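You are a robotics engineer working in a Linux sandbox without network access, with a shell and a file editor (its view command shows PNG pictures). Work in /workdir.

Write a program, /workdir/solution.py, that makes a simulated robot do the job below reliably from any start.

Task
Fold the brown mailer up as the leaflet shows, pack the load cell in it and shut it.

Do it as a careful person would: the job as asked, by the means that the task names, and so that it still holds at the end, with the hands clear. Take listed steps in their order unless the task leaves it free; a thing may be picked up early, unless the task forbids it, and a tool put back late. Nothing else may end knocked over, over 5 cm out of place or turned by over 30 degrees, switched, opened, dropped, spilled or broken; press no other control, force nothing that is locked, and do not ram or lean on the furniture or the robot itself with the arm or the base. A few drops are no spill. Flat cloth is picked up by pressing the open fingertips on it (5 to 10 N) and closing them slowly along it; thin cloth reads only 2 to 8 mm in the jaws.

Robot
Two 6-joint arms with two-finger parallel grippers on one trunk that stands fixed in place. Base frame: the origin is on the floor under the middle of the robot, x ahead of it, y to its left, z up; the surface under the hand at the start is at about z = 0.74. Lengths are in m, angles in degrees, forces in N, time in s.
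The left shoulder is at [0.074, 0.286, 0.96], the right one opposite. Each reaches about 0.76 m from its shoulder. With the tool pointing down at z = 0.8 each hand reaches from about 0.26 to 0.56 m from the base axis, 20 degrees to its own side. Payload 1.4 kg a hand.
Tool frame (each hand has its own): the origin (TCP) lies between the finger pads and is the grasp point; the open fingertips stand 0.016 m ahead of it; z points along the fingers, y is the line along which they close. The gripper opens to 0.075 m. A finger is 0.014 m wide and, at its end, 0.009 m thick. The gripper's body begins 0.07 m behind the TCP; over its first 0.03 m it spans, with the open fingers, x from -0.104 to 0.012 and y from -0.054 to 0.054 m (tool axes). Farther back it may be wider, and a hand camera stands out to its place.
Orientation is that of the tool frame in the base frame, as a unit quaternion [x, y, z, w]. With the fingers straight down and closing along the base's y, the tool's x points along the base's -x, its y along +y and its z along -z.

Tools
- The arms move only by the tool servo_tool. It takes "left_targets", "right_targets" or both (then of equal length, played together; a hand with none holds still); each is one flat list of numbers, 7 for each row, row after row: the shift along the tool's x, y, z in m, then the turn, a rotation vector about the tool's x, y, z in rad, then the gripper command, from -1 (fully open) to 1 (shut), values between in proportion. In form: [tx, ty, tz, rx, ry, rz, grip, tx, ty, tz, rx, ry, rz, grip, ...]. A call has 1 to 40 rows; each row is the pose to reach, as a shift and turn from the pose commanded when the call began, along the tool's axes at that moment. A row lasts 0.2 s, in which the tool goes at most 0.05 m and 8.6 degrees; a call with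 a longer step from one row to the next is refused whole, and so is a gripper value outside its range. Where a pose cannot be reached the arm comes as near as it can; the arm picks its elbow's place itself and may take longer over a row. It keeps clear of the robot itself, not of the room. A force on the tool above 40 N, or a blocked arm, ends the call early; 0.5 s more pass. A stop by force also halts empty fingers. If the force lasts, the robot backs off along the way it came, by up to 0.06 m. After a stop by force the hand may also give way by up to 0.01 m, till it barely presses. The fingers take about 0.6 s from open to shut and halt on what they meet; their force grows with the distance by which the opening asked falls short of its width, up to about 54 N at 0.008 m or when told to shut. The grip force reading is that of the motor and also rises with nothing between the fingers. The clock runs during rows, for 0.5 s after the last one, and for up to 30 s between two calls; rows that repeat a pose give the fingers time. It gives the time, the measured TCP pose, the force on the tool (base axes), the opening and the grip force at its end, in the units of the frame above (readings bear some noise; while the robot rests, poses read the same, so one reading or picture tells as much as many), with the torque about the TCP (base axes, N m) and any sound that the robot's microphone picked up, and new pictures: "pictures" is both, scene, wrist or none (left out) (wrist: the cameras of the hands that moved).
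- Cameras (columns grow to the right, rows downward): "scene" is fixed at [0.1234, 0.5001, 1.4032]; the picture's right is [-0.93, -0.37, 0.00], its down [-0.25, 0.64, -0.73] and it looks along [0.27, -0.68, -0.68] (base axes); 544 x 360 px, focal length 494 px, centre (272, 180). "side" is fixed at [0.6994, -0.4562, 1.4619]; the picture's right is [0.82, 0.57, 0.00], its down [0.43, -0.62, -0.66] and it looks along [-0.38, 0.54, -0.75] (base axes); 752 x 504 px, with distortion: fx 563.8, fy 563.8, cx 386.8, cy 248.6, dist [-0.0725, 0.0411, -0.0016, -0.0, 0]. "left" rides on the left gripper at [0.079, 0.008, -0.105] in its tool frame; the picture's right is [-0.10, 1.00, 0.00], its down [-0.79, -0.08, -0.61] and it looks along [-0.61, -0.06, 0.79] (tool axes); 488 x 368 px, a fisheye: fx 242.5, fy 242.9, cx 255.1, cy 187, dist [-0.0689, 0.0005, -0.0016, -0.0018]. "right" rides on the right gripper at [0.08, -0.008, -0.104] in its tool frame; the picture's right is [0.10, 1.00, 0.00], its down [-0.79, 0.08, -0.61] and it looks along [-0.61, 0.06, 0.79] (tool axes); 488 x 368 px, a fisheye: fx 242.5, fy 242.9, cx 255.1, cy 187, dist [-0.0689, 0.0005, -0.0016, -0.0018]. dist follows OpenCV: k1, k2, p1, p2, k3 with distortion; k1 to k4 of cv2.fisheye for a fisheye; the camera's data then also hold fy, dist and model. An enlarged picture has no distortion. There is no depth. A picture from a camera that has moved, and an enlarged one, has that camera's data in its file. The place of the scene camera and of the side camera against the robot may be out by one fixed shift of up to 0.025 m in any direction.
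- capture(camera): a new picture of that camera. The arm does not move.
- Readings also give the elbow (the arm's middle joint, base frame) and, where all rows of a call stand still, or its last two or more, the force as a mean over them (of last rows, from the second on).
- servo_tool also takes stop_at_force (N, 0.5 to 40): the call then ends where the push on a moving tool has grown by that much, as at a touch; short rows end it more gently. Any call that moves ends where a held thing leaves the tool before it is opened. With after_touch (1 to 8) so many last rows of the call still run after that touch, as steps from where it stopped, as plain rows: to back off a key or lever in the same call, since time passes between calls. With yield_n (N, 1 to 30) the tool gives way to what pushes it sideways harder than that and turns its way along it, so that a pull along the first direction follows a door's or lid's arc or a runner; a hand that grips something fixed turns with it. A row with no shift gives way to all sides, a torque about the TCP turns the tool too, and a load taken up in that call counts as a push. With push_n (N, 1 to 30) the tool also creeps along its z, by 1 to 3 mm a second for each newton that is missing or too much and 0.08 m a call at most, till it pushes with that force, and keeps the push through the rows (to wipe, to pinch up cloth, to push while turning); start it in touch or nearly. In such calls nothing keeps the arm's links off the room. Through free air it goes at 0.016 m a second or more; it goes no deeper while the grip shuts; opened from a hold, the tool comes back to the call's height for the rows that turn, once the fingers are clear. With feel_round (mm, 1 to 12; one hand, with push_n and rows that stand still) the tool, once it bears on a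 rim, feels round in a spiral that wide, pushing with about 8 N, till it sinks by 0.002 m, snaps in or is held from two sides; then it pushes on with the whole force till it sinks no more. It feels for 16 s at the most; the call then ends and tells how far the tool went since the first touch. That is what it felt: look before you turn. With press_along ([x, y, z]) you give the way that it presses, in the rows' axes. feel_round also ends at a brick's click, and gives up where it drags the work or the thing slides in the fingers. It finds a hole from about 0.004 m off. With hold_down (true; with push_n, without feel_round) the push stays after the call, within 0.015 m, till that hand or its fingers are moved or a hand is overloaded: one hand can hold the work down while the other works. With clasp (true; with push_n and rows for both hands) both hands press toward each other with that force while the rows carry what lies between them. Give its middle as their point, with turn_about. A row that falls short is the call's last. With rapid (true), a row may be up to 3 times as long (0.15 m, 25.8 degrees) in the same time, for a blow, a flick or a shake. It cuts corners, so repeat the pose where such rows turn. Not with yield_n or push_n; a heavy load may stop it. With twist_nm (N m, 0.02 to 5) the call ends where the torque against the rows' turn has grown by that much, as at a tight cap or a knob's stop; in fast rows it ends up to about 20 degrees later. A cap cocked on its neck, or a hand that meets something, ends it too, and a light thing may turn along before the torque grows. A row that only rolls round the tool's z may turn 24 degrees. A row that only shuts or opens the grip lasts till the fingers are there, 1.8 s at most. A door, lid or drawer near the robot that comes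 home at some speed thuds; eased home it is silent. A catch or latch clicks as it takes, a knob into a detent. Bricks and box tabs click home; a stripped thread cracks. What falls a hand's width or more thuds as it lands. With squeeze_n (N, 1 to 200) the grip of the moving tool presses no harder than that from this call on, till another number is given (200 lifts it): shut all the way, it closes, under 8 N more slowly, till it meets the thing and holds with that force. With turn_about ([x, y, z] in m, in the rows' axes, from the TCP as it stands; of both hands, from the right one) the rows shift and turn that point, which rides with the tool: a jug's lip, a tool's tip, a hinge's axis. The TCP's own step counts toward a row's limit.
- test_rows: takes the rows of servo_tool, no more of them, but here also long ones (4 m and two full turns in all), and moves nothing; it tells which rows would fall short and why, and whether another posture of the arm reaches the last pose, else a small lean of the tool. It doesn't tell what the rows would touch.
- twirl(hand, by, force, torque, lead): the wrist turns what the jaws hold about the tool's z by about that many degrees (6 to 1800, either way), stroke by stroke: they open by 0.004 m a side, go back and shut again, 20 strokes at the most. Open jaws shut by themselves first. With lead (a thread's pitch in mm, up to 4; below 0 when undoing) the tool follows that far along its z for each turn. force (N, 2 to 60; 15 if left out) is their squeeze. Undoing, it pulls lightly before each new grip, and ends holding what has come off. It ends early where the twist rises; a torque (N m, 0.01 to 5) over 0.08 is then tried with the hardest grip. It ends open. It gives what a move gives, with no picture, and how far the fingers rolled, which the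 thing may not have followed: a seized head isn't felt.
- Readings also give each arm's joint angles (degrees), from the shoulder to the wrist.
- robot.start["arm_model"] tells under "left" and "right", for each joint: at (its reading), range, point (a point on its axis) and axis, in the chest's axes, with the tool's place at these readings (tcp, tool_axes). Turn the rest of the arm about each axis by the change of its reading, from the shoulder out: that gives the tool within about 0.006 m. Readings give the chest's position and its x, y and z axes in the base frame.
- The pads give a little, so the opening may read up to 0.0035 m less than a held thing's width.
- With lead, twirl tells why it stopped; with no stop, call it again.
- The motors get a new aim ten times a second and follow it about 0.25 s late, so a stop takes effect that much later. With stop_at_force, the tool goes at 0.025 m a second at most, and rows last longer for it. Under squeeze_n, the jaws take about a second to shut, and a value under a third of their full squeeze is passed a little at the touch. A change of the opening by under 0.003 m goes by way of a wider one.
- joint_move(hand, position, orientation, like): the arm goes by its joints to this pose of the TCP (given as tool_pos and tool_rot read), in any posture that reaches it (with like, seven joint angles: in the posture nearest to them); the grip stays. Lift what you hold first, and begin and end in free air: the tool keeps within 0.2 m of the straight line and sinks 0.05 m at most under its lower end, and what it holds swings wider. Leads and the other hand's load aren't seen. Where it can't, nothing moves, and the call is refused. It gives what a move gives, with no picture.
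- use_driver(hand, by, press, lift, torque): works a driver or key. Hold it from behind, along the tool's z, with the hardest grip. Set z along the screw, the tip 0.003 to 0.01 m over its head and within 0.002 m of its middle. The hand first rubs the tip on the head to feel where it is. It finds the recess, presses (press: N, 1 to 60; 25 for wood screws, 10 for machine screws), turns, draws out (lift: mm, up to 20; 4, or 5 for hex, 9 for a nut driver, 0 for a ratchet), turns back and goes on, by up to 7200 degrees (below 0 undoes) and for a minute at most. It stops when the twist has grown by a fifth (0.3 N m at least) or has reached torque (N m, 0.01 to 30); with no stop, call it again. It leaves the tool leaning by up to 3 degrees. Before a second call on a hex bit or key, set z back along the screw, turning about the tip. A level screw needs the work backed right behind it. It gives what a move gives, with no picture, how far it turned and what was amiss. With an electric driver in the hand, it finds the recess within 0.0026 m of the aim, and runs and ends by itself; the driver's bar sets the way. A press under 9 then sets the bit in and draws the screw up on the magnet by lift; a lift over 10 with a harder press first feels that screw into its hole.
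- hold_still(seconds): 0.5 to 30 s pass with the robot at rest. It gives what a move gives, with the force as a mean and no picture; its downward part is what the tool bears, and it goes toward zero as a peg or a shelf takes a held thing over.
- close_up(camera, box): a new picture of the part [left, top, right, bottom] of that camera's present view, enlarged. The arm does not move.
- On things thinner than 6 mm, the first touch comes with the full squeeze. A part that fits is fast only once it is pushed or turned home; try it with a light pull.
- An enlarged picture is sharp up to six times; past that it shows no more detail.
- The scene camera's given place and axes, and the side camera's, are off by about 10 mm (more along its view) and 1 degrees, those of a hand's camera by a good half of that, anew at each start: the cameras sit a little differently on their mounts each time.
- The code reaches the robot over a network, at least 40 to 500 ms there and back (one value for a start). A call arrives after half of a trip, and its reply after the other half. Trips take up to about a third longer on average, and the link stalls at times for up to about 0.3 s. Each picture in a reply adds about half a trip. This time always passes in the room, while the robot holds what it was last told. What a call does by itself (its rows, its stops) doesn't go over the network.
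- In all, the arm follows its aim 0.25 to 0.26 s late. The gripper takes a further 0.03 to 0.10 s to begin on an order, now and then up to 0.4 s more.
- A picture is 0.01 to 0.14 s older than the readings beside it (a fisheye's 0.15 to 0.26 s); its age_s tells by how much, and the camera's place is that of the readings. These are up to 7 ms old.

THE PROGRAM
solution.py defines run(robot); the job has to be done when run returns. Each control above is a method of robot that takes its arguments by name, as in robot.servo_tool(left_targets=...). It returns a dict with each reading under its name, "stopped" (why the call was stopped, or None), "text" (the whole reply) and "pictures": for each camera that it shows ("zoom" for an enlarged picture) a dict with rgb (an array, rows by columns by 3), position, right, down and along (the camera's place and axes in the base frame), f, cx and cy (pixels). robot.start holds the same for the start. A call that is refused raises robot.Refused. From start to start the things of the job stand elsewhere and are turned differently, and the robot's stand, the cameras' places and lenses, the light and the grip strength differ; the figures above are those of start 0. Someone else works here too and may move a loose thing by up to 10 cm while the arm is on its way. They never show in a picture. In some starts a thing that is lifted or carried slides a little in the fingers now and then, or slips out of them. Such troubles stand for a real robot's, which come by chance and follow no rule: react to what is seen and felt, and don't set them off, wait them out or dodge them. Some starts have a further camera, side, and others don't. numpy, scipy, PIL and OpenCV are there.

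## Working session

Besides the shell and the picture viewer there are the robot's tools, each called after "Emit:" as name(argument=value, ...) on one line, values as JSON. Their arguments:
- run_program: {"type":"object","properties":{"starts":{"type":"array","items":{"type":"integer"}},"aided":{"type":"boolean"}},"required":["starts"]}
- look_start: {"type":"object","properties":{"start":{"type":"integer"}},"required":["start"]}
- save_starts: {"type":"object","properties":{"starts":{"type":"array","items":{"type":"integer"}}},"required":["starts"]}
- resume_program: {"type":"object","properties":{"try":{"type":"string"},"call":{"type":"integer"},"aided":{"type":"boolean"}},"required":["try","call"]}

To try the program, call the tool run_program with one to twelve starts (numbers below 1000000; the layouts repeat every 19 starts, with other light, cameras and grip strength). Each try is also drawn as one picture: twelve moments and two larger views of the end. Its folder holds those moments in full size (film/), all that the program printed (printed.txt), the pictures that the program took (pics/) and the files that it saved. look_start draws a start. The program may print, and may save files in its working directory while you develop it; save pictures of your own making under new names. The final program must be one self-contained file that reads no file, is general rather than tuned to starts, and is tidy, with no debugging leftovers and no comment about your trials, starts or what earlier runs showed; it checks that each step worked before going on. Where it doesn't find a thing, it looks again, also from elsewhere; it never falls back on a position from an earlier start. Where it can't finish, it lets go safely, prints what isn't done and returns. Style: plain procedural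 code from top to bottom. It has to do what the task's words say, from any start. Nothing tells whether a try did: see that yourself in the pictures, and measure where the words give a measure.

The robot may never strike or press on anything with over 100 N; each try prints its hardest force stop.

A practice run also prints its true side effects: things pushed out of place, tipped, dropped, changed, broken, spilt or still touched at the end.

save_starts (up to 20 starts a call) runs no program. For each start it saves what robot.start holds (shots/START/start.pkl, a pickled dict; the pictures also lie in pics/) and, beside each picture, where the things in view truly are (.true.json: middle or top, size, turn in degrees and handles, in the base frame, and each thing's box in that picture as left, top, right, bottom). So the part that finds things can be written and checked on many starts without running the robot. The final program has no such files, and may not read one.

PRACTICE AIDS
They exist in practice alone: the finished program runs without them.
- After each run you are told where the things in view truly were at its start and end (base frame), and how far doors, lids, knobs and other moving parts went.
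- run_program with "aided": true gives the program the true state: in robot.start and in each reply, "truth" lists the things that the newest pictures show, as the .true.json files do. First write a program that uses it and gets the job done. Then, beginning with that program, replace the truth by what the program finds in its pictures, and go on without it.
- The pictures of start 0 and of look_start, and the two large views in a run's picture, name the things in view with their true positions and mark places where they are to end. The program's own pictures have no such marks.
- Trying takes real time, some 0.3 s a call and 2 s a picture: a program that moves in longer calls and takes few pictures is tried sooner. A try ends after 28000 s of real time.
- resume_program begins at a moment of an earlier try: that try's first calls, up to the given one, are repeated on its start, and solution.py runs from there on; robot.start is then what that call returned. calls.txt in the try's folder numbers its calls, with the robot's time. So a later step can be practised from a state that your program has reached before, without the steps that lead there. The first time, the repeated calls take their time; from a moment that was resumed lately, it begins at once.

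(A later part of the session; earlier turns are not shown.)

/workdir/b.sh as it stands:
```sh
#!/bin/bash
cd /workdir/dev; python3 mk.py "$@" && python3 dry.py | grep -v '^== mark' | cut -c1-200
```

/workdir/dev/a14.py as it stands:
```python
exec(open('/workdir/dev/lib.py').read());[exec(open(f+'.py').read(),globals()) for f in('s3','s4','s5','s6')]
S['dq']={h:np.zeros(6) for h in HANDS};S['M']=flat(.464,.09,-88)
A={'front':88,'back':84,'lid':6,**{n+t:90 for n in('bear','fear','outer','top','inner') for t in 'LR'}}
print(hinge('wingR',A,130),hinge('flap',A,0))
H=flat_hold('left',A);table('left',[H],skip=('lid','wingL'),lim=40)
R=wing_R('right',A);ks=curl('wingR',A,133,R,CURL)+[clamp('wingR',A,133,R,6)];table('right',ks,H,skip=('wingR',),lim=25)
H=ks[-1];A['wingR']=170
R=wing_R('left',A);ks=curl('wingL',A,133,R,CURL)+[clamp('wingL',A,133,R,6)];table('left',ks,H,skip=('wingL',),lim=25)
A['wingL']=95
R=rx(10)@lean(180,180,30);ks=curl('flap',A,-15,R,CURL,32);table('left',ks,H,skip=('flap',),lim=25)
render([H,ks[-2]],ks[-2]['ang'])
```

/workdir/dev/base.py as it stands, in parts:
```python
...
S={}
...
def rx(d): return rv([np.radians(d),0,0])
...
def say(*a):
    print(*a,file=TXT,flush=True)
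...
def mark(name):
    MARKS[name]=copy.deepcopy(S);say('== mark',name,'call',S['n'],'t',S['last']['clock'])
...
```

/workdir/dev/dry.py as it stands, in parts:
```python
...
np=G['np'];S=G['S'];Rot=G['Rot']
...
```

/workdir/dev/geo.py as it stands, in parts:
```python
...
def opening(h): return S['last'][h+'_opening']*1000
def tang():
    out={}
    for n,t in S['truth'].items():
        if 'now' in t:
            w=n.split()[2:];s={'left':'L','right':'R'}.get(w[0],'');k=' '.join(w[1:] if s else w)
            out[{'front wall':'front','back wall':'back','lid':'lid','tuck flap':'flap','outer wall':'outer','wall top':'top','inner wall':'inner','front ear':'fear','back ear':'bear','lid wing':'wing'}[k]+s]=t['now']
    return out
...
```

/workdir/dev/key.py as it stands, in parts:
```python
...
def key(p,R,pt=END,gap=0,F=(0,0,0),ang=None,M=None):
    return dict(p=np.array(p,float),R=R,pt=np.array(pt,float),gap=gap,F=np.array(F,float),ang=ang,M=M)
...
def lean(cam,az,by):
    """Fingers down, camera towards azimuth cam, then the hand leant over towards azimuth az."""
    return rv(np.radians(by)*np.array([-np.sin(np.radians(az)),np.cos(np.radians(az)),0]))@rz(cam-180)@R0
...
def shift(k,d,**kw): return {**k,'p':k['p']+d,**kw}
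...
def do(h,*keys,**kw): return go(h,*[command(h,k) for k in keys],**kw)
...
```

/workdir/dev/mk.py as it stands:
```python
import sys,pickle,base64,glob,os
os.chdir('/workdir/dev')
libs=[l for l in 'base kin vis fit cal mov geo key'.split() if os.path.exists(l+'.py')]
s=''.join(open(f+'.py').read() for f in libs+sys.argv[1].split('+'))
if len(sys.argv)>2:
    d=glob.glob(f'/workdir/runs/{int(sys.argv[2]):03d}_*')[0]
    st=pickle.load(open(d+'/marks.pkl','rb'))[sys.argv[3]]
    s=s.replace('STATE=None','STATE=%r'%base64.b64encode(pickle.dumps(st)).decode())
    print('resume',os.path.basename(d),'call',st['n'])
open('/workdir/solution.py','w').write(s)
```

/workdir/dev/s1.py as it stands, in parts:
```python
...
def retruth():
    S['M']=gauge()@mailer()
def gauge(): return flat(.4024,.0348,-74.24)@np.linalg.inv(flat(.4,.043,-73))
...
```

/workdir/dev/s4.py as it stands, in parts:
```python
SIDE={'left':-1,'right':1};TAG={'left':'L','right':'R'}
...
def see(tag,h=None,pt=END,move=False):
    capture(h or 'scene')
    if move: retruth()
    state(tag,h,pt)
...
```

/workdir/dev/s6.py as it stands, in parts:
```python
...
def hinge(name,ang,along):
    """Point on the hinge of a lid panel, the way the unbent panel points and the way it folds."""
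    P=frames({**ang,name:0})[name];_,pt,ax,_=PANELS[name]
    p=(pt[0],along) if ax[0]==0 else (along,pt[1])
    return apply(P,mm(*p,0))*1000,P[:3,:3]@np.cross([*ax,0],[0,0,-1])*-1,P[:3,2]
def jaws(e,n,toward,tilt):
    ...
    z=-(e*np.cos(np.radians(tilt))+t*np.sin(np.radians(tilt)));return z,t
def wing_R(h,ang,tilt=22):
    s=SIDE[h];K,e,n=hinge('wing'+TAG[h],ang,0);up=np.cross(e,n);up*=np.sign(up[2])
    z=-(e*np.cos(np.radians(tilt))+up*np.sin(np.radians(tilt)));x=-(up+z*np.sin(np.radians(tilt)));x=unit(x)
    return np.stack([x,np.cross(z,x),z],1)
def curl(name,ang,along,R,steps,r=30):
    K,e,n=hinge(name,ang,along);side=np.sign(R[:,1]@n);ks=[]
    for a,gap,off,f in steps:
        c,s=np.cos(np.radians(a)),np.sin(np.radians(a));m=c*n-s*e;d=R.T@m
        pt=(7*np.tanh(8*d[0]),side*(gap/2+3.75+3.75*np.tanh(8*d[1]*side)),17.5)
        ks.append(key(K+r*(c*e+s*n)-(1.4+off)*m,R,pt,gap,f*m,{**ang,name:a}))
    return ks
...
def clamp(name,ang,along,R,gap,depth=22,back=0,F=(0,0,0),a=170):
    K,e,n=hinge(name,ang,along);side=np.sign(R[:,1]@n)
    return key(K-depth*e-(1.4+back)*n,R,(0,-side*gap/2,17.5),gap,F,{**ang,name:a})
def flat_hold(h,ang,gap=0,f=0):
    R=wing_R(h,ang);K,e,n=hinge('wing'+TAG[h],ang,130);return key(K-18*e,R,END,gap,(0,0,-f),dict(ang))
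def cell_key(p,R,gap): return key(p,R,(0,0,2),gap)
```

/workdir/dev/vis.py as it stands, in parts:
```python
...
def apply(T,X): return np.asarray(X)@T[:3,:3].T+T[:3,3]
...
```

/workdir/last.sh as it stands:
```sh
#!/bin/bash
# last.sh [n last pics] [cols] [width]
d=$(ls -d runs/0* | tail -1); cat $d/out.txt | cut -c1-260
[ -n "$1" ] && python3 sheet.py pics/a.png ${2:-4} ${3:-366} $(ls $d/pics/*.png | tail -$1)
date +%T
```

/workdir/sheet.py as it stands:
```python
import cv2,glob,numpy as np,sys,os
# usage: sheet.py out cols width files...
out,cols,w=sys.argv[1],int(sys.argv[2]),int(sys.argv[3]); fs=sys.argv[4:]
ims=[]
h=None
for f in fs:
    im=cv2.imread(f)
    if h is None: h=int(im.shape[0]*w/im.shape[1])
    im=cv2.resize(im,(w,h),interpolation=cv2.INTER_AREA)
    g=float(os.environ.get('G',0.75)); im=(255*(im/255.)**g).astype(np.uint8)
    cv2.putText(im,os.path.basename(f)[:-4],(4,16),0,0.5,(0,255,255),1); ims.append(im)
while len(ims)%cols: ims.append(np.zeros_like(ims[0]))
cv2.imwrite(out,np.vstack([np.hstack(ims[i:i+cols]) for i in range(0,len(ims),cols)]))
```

```bash
cd /workdir/dev; sed -i 's/np.cross(\[\*ax,0\],\[0,0,-1\])\*-1/np.cross([*ax,0],[0,0,-1])/' s6.py; python3 a14.py
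```

```text
(array([62.3, 49.1, 87.1]), array([1., 0., 0.]), array([ 0., -1., -0.])) (array([  0. ,  49.1, 134.7]), array([ 0., -0.,  1.]), array([ 0., -1., -0.]))
  0 [-44.3  49.1  87.1] lid=-1 wingL=-1 flap=1 reach=20 back=28 innerL=33 topL=33 table=34 tipz=34 outerL=35 bearL=36
  0 [92.3 62.5 90.1] wingR=11 reach=24
  1 [92.1 45.3 90.1] wingR=0 reach=25
  2 [89.  35.4 90.1] wingR=3 reach=25
  3 [82.7 27.1 90.1] wingR=5 lid=24
  4 [73.9 21.4 90.1] wingR=7 lid=22
  5 [63.7 19.1 90.1] wingR=8 lid=16 outerR=24 innerR=24 topR=25
  6 [53.4 20.5 90.1] wingR=7 lid=10 flap=17
  7 [44.1 25.3 90.1] wingR=6 lid=7 flap=8
  8 [40.3 50.5 90.1] lid=-0 flap=0 wingR=0
  0 [-92.3  62.5  90.1] wingL=11 reach=20
  1 [-92.1  45.3  90.1] wingL=0 reach=20
  2 [-89.   35.4  90.1] wingL=3 reach=20
  3 [-82.7  27.1  90.1] wingL=5 reach=20 lid=24
  4 [-73.9  21.4  90.1] wingL=7 reach=20 lid=22
  5 [-63.7  19.1  90.1] wingL=8 lid=16 reach=20 outerL=24 innerL=24 topL=25
  6 [-53.4  20.5  90.1] wingL=7 lid=10 flap=17 reach=20
  7 [-44.1  25.3  90.1] wingL=6 lid=7 flap=8 reach=20
  8 [-40.3  50.5  90.1] lid=-0 flap=-0 wingL=0 reach=20
  0 [-15.   62.5 166.7] flap=7
  1 [-15.   45.  166.5] flap=-1
  2 [-15.   34.4 163.1] flap=2
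  3 [-15.   25.5 156.4] flap=5
  4 [-15.   19.6 147. ] flap=6 lid=25
  5 [-15.   17.1 136.1] flap=7 lid=20
  6 [-15.   18.6 125.1] flap=7 lid=7
  7 [-15.   23.7 115.2] flap=2 lid=2 hands=20
```

```bash
cd /workdir/dev; cat > e18.py <<'E'
def lid_state():
    t=tang();return {**{n+s:90 for n in('bear','fear','outer','top','inner') for s in 'LR'},'front':t['front'],'back':t['back'],'lid':t['lid']}
def fold_wing(h,A,gap=0):
    s=SIDE[h];n='wing'+TAG[h];R=wing_R(h,A,20);ks=curl(n,A,131,R,CURL)
    do(h,shift(ks[0],(s*45,0,40)),shift(ks[0],(s*30,0,5)),hold=1);do(h,ks[0],step=.01)
    do(h,*ks[1:6],step=.01,hold=1);see('90',h);do(h,*ks[6:],step=.01,hold=1);see('130',h)
    k=clamp(n,A,126,R,14,20);do(h,k,step=.008,hold=1);see('165',h)
    if gap<14: k=clamp(n,A,126,R,0,20,-2.8);do(h,k,squeeze_n=20,hold=2);see('clamped %.1f'%opening(h),h)
    return k
def off_wing(h,A):
    n='wing'+TAG[h];R=wing_R(h,A,20);do(h,clamp(n,A,126,R,46,20,4),squeeze_n=200,hold=1);k=clamp(n,A,131,R,50,-40,4);do(h,k,step=.012);see('off',h)
    do(h,shift(k,(SIDE[h]*30,0,50)))
def main():
    S['only']='front back lid flap wingL wingR'.split();retruth();h='right'
    c=np.array(S['truth']['load cell']['centre']);c=apply(np.linalg.inv(S['M'])@gauge(),c)*1000;c[2]=23
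    R=lean(-70,-70,35)
    do(h,cell_key(c+[0,0,110],R,75),cell_key(c+[0,0,50],R,75),hold=1);do(h,cell_key(c,R,75),step=.01,hold=1);see('at cell',h)
    do(h,cell_key(c,R,0),squeeze_n=30,hold=2);say(opening(h));do(h,cell_key(c+[0,0,80],R,0),step=.015,hold=2);see('lifted',h)
    R=lean(-90,-90,35);p=np.array([0,2,26.]);do(h,cell_key(c+[0,0,100],R,0),cell_key(p+[0,-8,90],R,0),hold=2);see('over',h)
    do(h,cell_key(p,R,0),step=.01,hold=2);see('down',h);do(h,cell_key(p,R,66),squeeze_n=200);do(h,cell_key(p+[0,-15,70],R,66),step=.015,hold=1);see('out',h,move=True)
    say(S['truth']['load cell']);do(h,key((190,0,170),lean(0,0,50)));mark('packed')
    A=lid_state();k=flat_hold('left',A,36);do('left',shift(k,(-90,0,50)),shift(k,(-70,0,10)),hold=1);do('left',k,step=.01,hold=1)
    do('left',flat_hold('left',A),squeeze_n=45,hold=1);do('left',flat_hold('left',A,0,3));see('holding %.1f'%opening(h),'left')
    kR=fold_wing('right',A);mark('wingR')
    do('left',flat_hold('left',A));do('left',k,squeeze_n=200);do('left',shift(k,(-85,0,10)),step=.015)
    do('right',{**kR,'F':np.array([0,0,-3.])})
    fold_wing('left',A,14);off_wing('left',A);mark('wingL')
E
cd ..; ./b.sh s1+s3+s4+s5+s6+e18 54 end
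```

```text
resume 054_start10 call 229
26.700000000000003
{'name': 'load cell', 'centre': [0.552, -0.114, 0.758], 'size': [0.052, 0.06, 0.036], 'yaw': 19.0, 'tilt': 0, 'foot_top_z': [0.74, 0.776]}
  File "solution.py", line 33, in run
  File "solution.py", line 726, in main
  File "solution.py", line 431, in do
  File "solution.py", line 429, in command
    if ik(h,C)[1]<0.5 or m<-5: raise RuntimeError(f'out of reach {h} {q} {k["p"]}')
RuntimeError: out of reach left [ -11.1   60.3   52.3   92.6   23.2 -106.7] [-134.3   53.5  136.9]
```

```bash
cd /workdir/dev; sed -i "s/def wing_R(h,ang,tilt=22):/def wing_R(h,ang):\n    tilt=38 if h=='left' else 20/" s6.py; sed -i 's/wing_R(h,A,20)/wing_R(h,A)/' e18.py; cd ..; ./b.sh s1+s3+s4+s5+s6+e18 54 end
```

```text
resume 054_start10 call 229
26.700000000000003
{'name': 'load cell', 'centre': [0.552, -0.114, 0.758], 'size': [0.052, 0.06, 0.036], 'yaw': 19.0, 'tilt': 0, 'foot_top_z': [0.74, 0.776]}
```

Emit:
resume_program(try="054_start10", call=229, aided=true)

```text
start 10: the program ran to its end; ended at 444 s after 45 calls; force stops 0; side effects: cell box lid is still touched; cell box right dust is still touched; picture: runs/055_start10/film.png
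truly, at the start (base frame, m): brown mailer middle [0.4, 0.043, 0.741], turned -73.0 degrees; load cell middle [0.547, -0.141, 0.758], turned 27.0 degrees; brown mailer inside top [0.404, 0.044, 0.743], turned -73.0 degrees; brown mailer left front ear middle [0.31, 0.108, 0.741], turned to -0.0 degrees (shut 90.0, open 0.0); red cable nut middle [0.435, -0.377, 0.897], turned -90.0 degrees; brown mailer left outer wall middle [0.371, 0.137, 0.741], turned to -0.0 degrees (shut 90.0, open 0.0); cable bushing middle [0.435, -0.377, 0.881], turned -90.0 degrees; brown mailer left wall top middle [0.363, 0.163, 0.741], turned to -0.0 degrees (shut 90.0, open 0.0); brown mailer front wall middle [0.335, 0.023, 0.741], turned to 0.0 degrees (shut 90.0, open 0.0); blue head plate middle [0.435, -0.377, 0.869], turned -90.0 degrees; brown mailer left inner wall middle [0.355, 0.189, 0.741], turned to -0.0 degrees (shut 90.0, open 0.0); rubber middle [0.435, -0.377, 0.855], turned -90.0 degrees; neck disc middle [0.435, -0.377, 0.842], turned -90.0 degrees; brown mailer left back ear middle [0.438, 0.148, 0.741], turned to 0.0 degrees (shut 90.0, open 0.0); rubber middle [0.435, -0.377, 0.83], turned -90.0 degrees; brown mailer back wall middle [0.466, 0.064, 0.741], turned to -0.0 degrees (shut 90.0, open 0.0)
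truly, at the end (base frame, m): brown mailer middle [0.453, 0.1, 0.741], turned -84.0 degrees; load cell middle [0.442, 0.096, 0.761], turned 2.0 degrees; brown mailer inside top [0.457, 0.101, 0.743], turned -84.0 degrees; brown mailer right lid wing middle [0.515, 0.061, 0.832], turned to 172.0 degrees (shut 90.0, open 0.0); brown mailer right back ear middle [0.49, 0.033, 0.767], turned to 89.2 degrees (shut 90.0, open 0.0); brown mailer right wall top middle [0.46, 0.03, 0.791], turned to 79.5 degrees (shut 90.0, open 0.0); brown mailer lid middle [0.512, 0.106, 0.832], turned to 1.5 degrees (shut 90.0, open 0.0); brown mailer right inner wall middle [0.46, 0.034, 0.768], turned to 99.6 degrees (shut 90.0, open 0.0); brown mailer right outer wall middle [0.46, 0.027, 0.766], turned to 89.4 degrees (shut 90.0, open 0.0); brown mailer left lid wing middle [0.502, 0.184, 0.832], turned to 11.2 degrees (shut 90.0, open 0.0); brown mailer back wall middle [0.502, 0.105, 0.766], turned to 79.6 degrees (shut 90.0, open 0.0); brown mailer tuck flap middle [0.522, 0.107, 0.894], turned to 1.3 degrees (shut 90.0, open 0.0); brown mailer left wall top middle [0.446, 0.17, 0.791], turned to 81.5 degrees (shut 90.0, open 0.0); brown mailer front wall middle [0.408, 0.096, 0.765], turned to 86.4 degrees (shut 90.0, open 0.0); brown mailer left back ear middle [0.476, 0.173, 0.767], turned to 89.2 degrees (shut 90.0, open 0.0); brown mailer left outer wall middle [0.446, 0.174, 0.766], turned to 89.4 degrees (shut 90.0, open 0.0)
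truly, parts that move: brown mailer left front ear turns from 90 (shut) to 0 (open) degrees: -0 at the start, -0 to 89.3 on the way, 89.3 at the end; brown mailer left outer wall turns from 90 (shut) to 0 (open) degrees: -0 at the start, -0 to 89.5 on the way, 89.4 at the end; brown mailer left wall top turns from 90 (shut) to 0 (open) degrees: -0 at the start, -0 to 81.9 on the way, 81.5 at the end; brown mailer front wall turns from 90 (shut) to 0 (open) degrees: 0 at the start, 0 to 88.6 on the way, 86.4 at the end; brown mailer left inner wall turns from 90 (shut) to 0 (open) degrees: -0 at the start, -0 to 97.6 on the way, 97.6 at the end; brown mailer left back ear turns from 90 (shut) to 0 (open) degrees: 0 at the start, 0 to 89.2 on the way, 89.2 at the end; brown mailer back wall turns from 90 (shut) to 0 (open) degrees: -0 at the start, -0 to 82.7 on the way, 79.6 at the end; brown mailer right front ear turns from 90 (shut) to 0 (open) degrees: 82.2 at the start, 79.7 to 90 on the way, 89.3 at the end
```

```bash
cd /workdir; ./last.sh 16
```

```text
at cell t 388.8 r [211.9  85.4  12.6] F [-0.4  1.1 -1.5] | front=88.0 back=82.6 | [0.466, 0.091, 0.741] -87.0 0
59.4
lifted t 393.0 r [215.6  73.   70. ] F [ 0.5 -0.7  4.4] | front=88.0 back=82.6 | [0.466, 0.091, 0.741] -87.0 0
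over t 396.4 r [ 3.9 -4.9 93.4] F [0.3 0.5 1.5] | front=87.9 back=82.6 | [0.466, 0.095, 0.741] -85.0 0
down t 399.6 r [-1.9  5.3 18. ] F [-0.3  1.9 -2.2] | front=87.9 back=82.6 | [0.467, 0.095, 0.741] -85.0 0
out t 403.1 r [ 2.7 -9.5 78.5] F [ 0.3 -0.1  1. ] | front=87.8 back=82.6 | [0.467, 0.095, 0.741] -85.0 0
{'name': 'load cell', 'centre': [0.459, 0.098, 0.761], 'size': [0.052, 0.06, 0.036], 'yaw': 0.0, 'tilt': 0, 'foot_top_z': [0.743, 0.779]}
== mark packed call 243 t 406.7
holding 0.1 t 415.8 l [-38.6  58.  101.1] F [ 0.2  0.3 -6.2] | front=87.7 back=81.2 lid=5.8 | [0.471, 0.096, 0.741] -87.0 0
90 t 421.8 r [66.9 46.6 79.9] F [-2.3  0.7 -0.2] | front=87.6 back=81.3 lid=5.8 wingR=82.6 | [0.468, 0.095, 0.741] -88.0 0
130 t 423.2 r [52.1 48.2 80.2] F [-3.   1.4 -0.5] | front=87.6 back=81.1 lid=5.9 wingR=122.7 | [0.469, 0.095, 0.741] -87.0 0
165 t 424.4 r [51.  46.2 79.5] F [-2.7  0.8 -0.7] | front=87.6 back=80.9 lid=6.0 wingR=136.1 | [0.47, 0.095, 0.741] -87.0 0
clamped 3.7 t 425.8 r [50.7 50.6 79.1] F [-3.1  1.3 -0.4] | front=87.6 back=81.0 lid=5.7 wingR=172.0 | [0.469, 0.096, 0.741] -87.0 0
== mark wingR call 258 t 425.8
90 t 436.4 l [-74.4  69.1 101.3] F [ 4.9 -0.6 -5.3] | front=86.8 back=81.0 lid=2.4 wingL=29.0 wingR=172.0 | [0.459, 0.093, 0.741] -81.0 0
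130 t 437.8 l [-62.6  77.2 104.6] F [ 5.9 -0.9 -5.7] | front=86.7 back=80.8 lid=2.2 wingL=15.3 wingR=172.0 | [0.461, 0.092, 0.741] -83.0 0
165 t 439.0 l [-61.2  73.6 104.2] F [ 6.3 -0.8 -6.7] | front=86.6 back=80.8 lid=2.1 wingL=14.1 wingR=172.0 | [0.464, 0.093, 0.741] -85.0 0
off t 442.3 l [-98.5  45.2 102. ] F [ 0.3 -0.4 -3.1] | front=86.5 back=80.6 wingL=15.0 wingR=172.0 | [0.446, 0.088, 0.741] -74.0 0
== mark wingL call 274 t 444.0
== mark end call 274 t 444.0
11:13:03
```

View /workdir/pics/a.png

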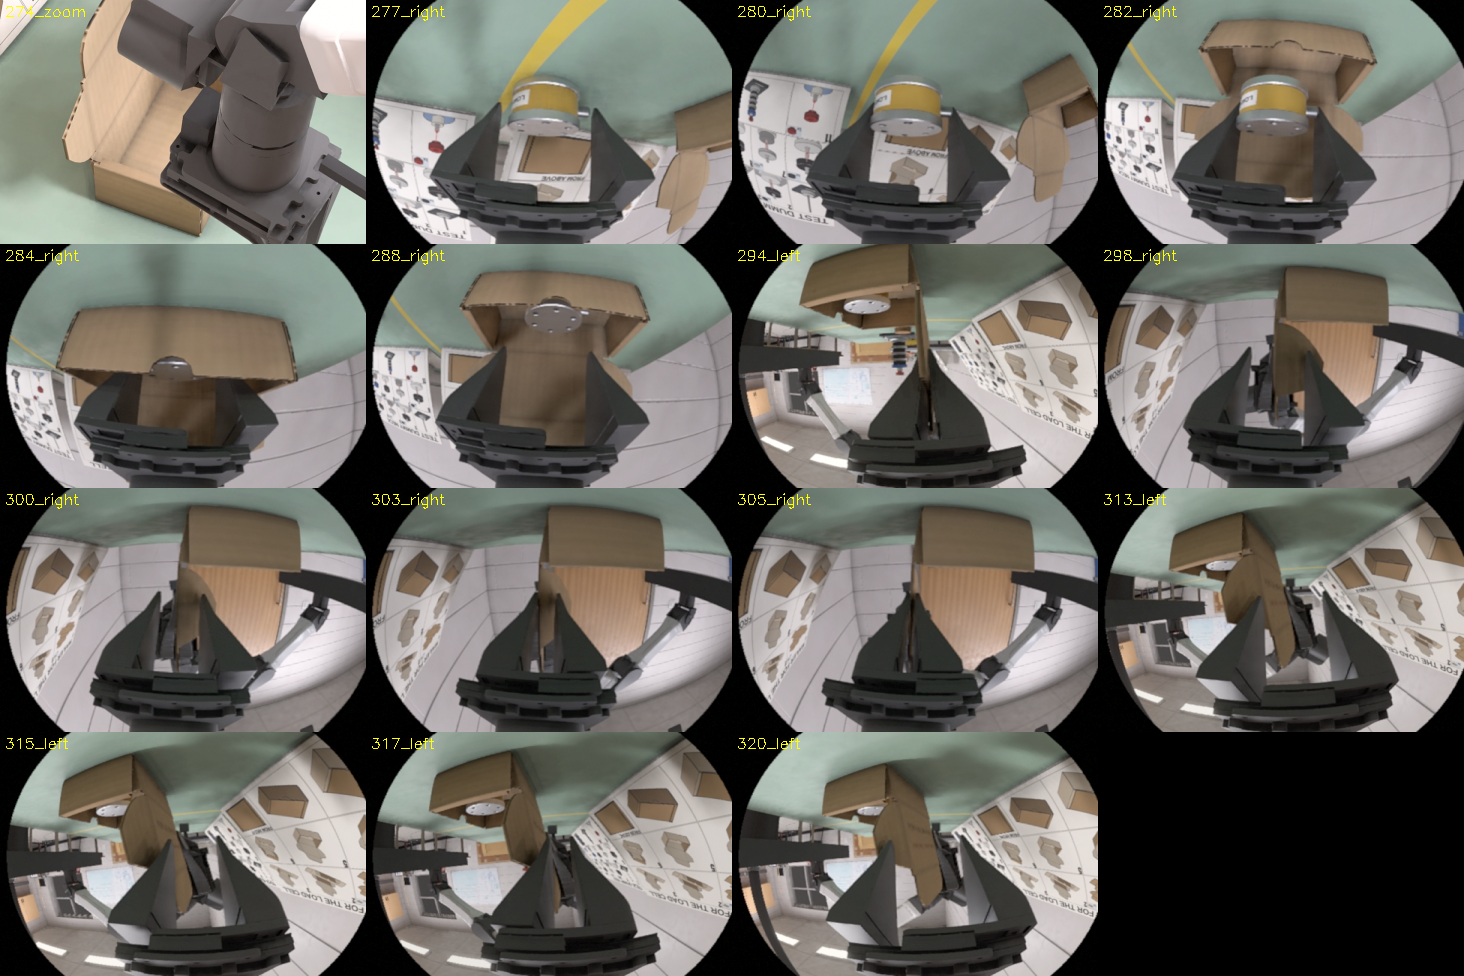

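```bash
cd /workdir/dev; cat > e18.py <<'E'
def lid_state():
    t=tang();return {**{n+s:90 for n in('bear','fear','outer','top','inner') for s in 'LR'},'front':t['front'],'back':t['back'],'lid':t['lid']}
CURL=[(0,0,12,0),(10,0,0,1),(30,10,0,2.5),(50,30,0,3),(70,44,0,3),(90,44,0,3),(110,42,0,3),(130,38,0,3)]
def fold_wing(h,A,sq=50):
    s=SIDE[h];n='wing'+TAG[h];R=wing_R(h,A);ks=curl(n,A,136,R,CURL)
    do(h,shift(ks[0],(s*45,0,40)),shift(ks[0],(s*30,0,5)),hold=1);do(h,ks[0],step=.01)
    do(h,*ks[1:4],step=.01,hold=1);see('50',h);do(h,*ks[4:6],step=.01,hold=1);see('90',h);do(h,*ks[6:],step=.01,hold=1);see('130',h)
    k=clamp(n,A,134,R,20,30,F=(-s*2,0,0));do(h,k,step=.008,hold=1);see('150',h)
    k=clamp(n,A,134,R,0,30,-2.8);do(h,k,squeeze_n=sq,hold=2);see('clamped %.1f'%opening(h),h)
    return k
def off_wing(h,A):
    n='wing'+TAG[h];R=wing_R(h,A);do(h,clamp(n,A,134,R,52,30,4),squeeze_n=200,hold=1);k=clamp(n,A,136,R,52,-40,4);do(h,k,step=.012);see('off',h)
    do(h,shift(k,(SIDE[h]*30,0,50)))
def main():
    S['only']='front back lid flap wingL wingR'.split();retruth()
    A=lid_state();k=flat_hold('left',A,36);do('left',shift(k,(-90,0,50)),shift(k,(-70,0,10)),hold=1);do('left',k,step=.01,hold=1)
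    do('left',flat_hold('left',A),squeeze_n=45,hold=1);do('left',flat_hold('left',A,0,5));see('holding %.1f'%opening(h:='left'),'left')
    kR=fold_wing('right',A)
    do('left',flat_hold('left',A),hold=1);do('left',k,squeeze_n=200);do('left',shift(k,(-85,0,10)),step=.015)
    do('right',{**kR,'F':np.array([0,1,-7.])});mark('wingR')
    fold_wing('left',A,15);off_wing('left',A);mark('wingL')
    R=rx(10)@lean(180,180,30);ks=curl('flap',A,-5,R,[(0,0,12,0),(10,0,0,1.5),(30,10,0,3.5),(50,30,0,4.5),(70,46,0,4.5),(90,46,0,4.5),(110,44,0,4.5),(125,40,0,4.5)],32)
    do(h,shift(ks[0],(-70,0,50)),shift(ks[0],(0,0,40)),hold=1);do(h,ks[0],step=.01)
    do(h,*ks[1:4],step=.01,hold=1);see('50',h);do(h,*ks[4:6],step=.01,hold=1);see('90',h);do(h,*ks[6:],step=.01,hold=1);see('130',h);mark('flap')
E
cd ..; ./b.sh s1+s3+s4+s5+s6+e18 55 packed
```

```text
resume 055_start10 call 243
DRY 257 {'rtable': 2}
DRY 258 {'rtable': 2}
DRY 259 {'rtable': 2}
DRY 260 {'rtable': 2}
DRY 261 {'rtable': 2}
DRY 262 {'rtable': 2}
DRY 263 {'rtable': 2}
DRY 264 {'rtable': 2}
DRY 265 {'rtable': 2}
DRY 266 {'rtable': 2}
DRY 267 {'rtable': 2}
DRY 268 {'rtable': 2}
DRY 269 {'rtable': 2}
DRY 270 {'rtable': 2}
DRY 271 {'rtable': 2}
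DRY 272 {'rtable': 2}
```

Emit:
resume_program(try="055_start10", call=243, aided=true)

```text
start 10: the program ran to its end; ended at 462 s after 45 calls; force stops 0; side effects: cell box lid is still touched; cell box flap is still touched; cell box right dust is still touched; picture: runs/056_start10/film.png
truly, at the start (base frame, m): brown mailer middle [0.4, 0.043, 0.741], turned -73.0 degrees; load cell middle [0.547, -0.141, 0.758], turned 27.0 degrees; brown mailer inside top [0.404, 0.044, 0.743], turned -73.0 degrees; brown mailer left front ear middle [0.31, 0.108, 0.741], turned to -0.0 degrees (shut 90.0, open 0.0); red cable nut middle [0.435, -0.377, 0.897], turned -90.0 degrees; brown mailer left outer wall middle [0.371, 0.137, 0.741], turned to -0.0 degrees (shut 90.0, open 0.0); cable bushing middle [0.435, -0.377, 0.881], turned -90.0 degrees; brown mailer left wall top middle [0.363, 0.163, 0.741], turned to -0.0 degrees (shut 90.0, open 0.0); brown mailer front wall middle [0.335, 0.023, 0.741], turned to 0.0 degrees (shut 90.0, open 0.0); blue head plate middle [0.435, -0.377, 0.869], turned -90.0 degrees; brown mailer left inner wall middle [0.355, 0.189, 0.741], turned to -0.0 degrees (shut 90.0, open 0.0); rubber middle [0.435, -0.377, 0.855], turned -90.0 degrees; neck disc middle [0.435, -0.377, 0.842], turned -90.0 degrees; brown mailer left back ear middle [0.438, 0.148, 0.741], turned to 0.0 degrees (shut 90.0, open 0.0); rubber middle [0.435, -0.377, 0.83], turned -90.0 degrees; brown mailer back wall middle [0.466, 0.064, 0.741], turned to -0.0 degrees (shut 90.0, open 0.0)
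truly, at the end (base frame, m): brown mailer middle [0.465, 0.094, 0.741], turned -86.0 degrees; load cell middle [0.456, 0.096, 0.761], turned 1.0 degrees; brown mailer inside top [0.468, 0.094, 0.743], turned -86.0 degrees; brown mailer right lid wing middle [0.522, 0.053, 0.832], turned to 172.0 degrees (shut 90.0, open 0.0); brown mailer tuck flap middle [0.521, 0.098, 0.895], turned to 13.9 degrees (shut 90.0, open 0.0); brown mailer lid middle [0.521, 0.098, 0.832], turned to 5.6 degrees (shut 90.0, open 0.0); brown mailer right wall top middle [0.47, 0.024, 0.791], turned to 79.5 degrees (shut 90.0, open 0.0); brown mailer right back ear middle [0.5, 0.026, 0.767], turned to 89.2 degrees (shut 90.0, open 0.0); brown mailer back wall middle [0.513, 0.097, 0.766], turned to 79.6 degrees (shut 90.0, open 0.0); brown mailer right inner wall middle [0.47, 0.028, 0.768], turned to 99.5 degrees (shut 90.0, open 0.0); brown mailer right outer wall middle [0.47, 0.02, 0.766], turned to 89.4 degrees (shut 90.0, open 0.0); brown mailer left lid wing middle [0.499, 0.158, 0.834], turned to 92.1 degrees (shut 90.0, open 0.0); brown mailer right front ear middle [0.443, 0.022, 0.766], turned to 89.3 degrees (shut 90.0, open 0.0); brown mailer front wall middle [0.419, 0.09, 0.765], turned to 85.8 degrees (shut 90.0, open 0.0); brown mailer left wall top middle [0.459, 0.164, 0.791], turned to 81.5 degrees (shut 90.0, open 0.0); brown mailer left back ear middle [0.489, 0.166, 0.767], turned to 89.2 degrees (shut 90.0, open 0.0)
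truly, parts that move: brown mailer left front ear turns from 90 (shut) to 0 (open) degrees: -0 at the start, -0 to -0 on the way, -0 at the end; brown mailer left outer wall turns from 90 (shut) to 0 (open) degrees: -0 at the start, -0 to 89.4 on the way, 89.4 at the end; brown mailer left wall top turns from 90 (shut) to 0 (open) degrees: -0 at the start, -0 to 81.5 on the way, 81.5 at the end; brown mailer front wall turns from 90 (shut) to 0 (open) degrees: 0 at the start, 0 to 88 on the way, 85.8 at the end; brown mailer left inner wall turns from 90 (shut) to 0 (open) degrees: -0 at the start, -0 to 97.6 on the way, 97.6 at the end; brown mailer left back ear turns from 90 (shut) to 0 (open) degrees: 0 at the start, 0 to 89.2 on the way, 89.2 at the end; brown mailer back wall turns from 90 (shut) to 0 (open) degrees: -0 at the start, -0 to 82.6 on the way, 79.6 at the end; brown mailer left lid wing turns from 90 (shut) to 0 (open) degrees: 0.7 at the start, -0 to 172 on the way, 92.1 at the end
```

```bash
cd /workdir; ./last.sh 12
```

```text
holding 2.2 t 416.2 l [-39.3  57.8 100.6] F [ 0.3  0.2 -8.1] | front=87.7 back=81.3 lid=5.5 | [0.47, 0.096, 0.741] -87.0 0
50 t 421.9 r [86.2 47.  83.2] F [-3.5  0.1 -0.2] | front=87.4 back=81.4 lid=5.6 wingR=46.4 | [0.469, 0.096, 0.741] -87.0 0
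90 t 423.5 r [64.  43.7 84.3] F [-2.5  0.9 -0.1] | front=87.4 back=81.4 lid=5.5 wingR=87.8 | [0.469, 0.096, 0.741] -87.0 0
130 t 425.6 r [48.1 49.6 85.7] F [-2.5  1.8 -0.1] | front=87.3 back=81.2 lid=5.5 wingR=126.4 | [0.469, 0.095, 0.741] -87.0 0
150 t 427.7 r [32.5 43.8 88. ] F [-1.9  0.2  0.4] | front=87.2 back=81.2 lid=5.5 wingR=150.7 | [0.469, 0.095, 0.741] -87.0 0
clamped 5.1 t 429.1 r [35.2 50.1 87.2] F [-0.8  0.4  0.2] | front=87.1 back=81.3 lid=4.8 wingR=172.0 | [0.467, 0.095, 0.741] -87.0 0
== mark wingR call 264 t 434.2
50 t 439.5 l [-81.2  58.6 102. ] F [ 2.5 -1.1 -3.7] | front=86.6 back=81.2 lid=3.2 wingL=44.1 wingR=172.0 | [0.465, 0.095, 0.741] -86.0 0
90 t 441.5 l [-59.   53.4 102.3] F [ 2.1  0.5 -3.3] | front=86.6 back=81.2 lid=3.2 wingL=94.5 wingR=172.0 | [0.465, 0.095, 0.741] -86.0 0
130 t 443.6 l [-39.5  59.  105.6] F [ 1.4  1.3 -3.4] | front=86.6 back=80.9 lid=3.2 wingL=142.2 wingR=172.0 | [0.466, 0.095, 0.741] -87.0 0
150 t 445.9 l [-25.7  50.5 107.1] F [ 2.   0.2 -3.4] | front=86.6 back=80.6 lid=3.6 wingL=157.0 wingR=172.0 | [0.466, 0.095, 0.741] -87.0 0
clamped 6.2 t 447.6 l [-26.   53.6 108.1] F [ 0.6  1.1 -4.1] | front=86.6 back=79.6 lid=5.6 wingL=172.0 wingR=172.0 | [0.465, 0.094, 0.741] -86.0 0
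off t 450.6 l [-97.   40.6 108.3] F [ 0.2  0.3 -3.5] | front=86.2 back=79.6 lid=5.3 wingL=92.1 wingR=172.0 | [0.465, 0.094, 0.741] -86.0 0
== mark wingL call 280 t 451.8
50 t 458.1 l [ -7.9  68.2 180. ] F [ 1.6 -3.5 -6.8] | front=85.9 back=79.6 lid=5.8 wingL=92.1 wingR=172.0 flap=17.0 | [0.465, 0.094, 0.741] -86.0 0
90 t 460.1 l [ -5.5  80.3 177.5] F [  2.3  -0.6 -10.3] | front=85.9 back=79.6 lid=5.9 wingL=92.1 wingR=172.0 flap=15.0 | [0.464, 0.094, 0.741] -85.0 0
130 t 461.5 l [ -5.3  85.3 167.1] F [  2.7   1.5 -11.1] | front=85.8 back=79.6 lid=5.6 wingL=92.1 wingR=172.0 flap=13.9 | [0.465, 0.094, 0.741] -86.0 0
== mark flap call 288 t 461.5
== mark end call 288 t 461.5
11:18:39
```

```bash
cd /workdir; cat b.sh; cat last.sh; wc -l dev/*.py | tail -80
```

```text
#!/bin/bash
cd /workdir/dev; python3 mk.py "$@" && python3 dry.py | grep -v '^== mark' | cut -c1-200
#!/bin/bash
# last.sh [n last pics] [cols] [width]
d=$(ls -d runs/0* | tail -1); cat $d/out.txt | cut -c1-260
[ -n "$1" ] && python3 sheet.py pics/a.png ${2:-4} ${3:-366} $(ls $d/pics/*.png | tail -$1)
date +%T
   19 dev/a1.py
   11 dev/a10.py
    7 dev/a11.py
   25 dev/a12.py
   10 dev/a13.py
   11 dev/a14.py
   21 dev/a2.py
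   26 dev/a3.py
   27 dev/a4.py
   29 dev/a5.py
    7 dev/a6.py
   20 dev/a7.py
   12 dev/a8.py
   24 dev/a9.py
  102 dev/base.py
   34 dev/cal.py
   25 dev/dry.py
   11 dev/e1.py
   14 dev/e10.py
    6 dev/e11.py
    8 dev/e12.py
   18 dev/e13.py
    8 dev/e14.py
   11 dev/e15.py
   21 dev/e16.py
    6 dev/e17.py
   24 dev/e18.py
   12 dev/e2.py
   26 dev/e3.py
   11 dev/e4.py
   18 dev/e5.py
   13 dev/e6.py
   18 dev/e7.py
   18 dev/e8.py
    6 dev/e9.py
    6 dev/errs.py
   82 dev/fit.py
   72 dev/geo.py
   50 dev/key.py
   26 dev/kin.py
   26 dev/kin0.py
   40 dev/lib.py
   10 dev/mk.py
   41 dev/mov.py
   16 dev/over.py
   54 dev/s1.py
   18 dev/s2.py
   36 dev/s3.py
   83 dev/s4.py
   52 dev/s5.py
   29 dev/s6.py
    9 dev/tr.py
   44 dev/vis.py
 1353 total
```

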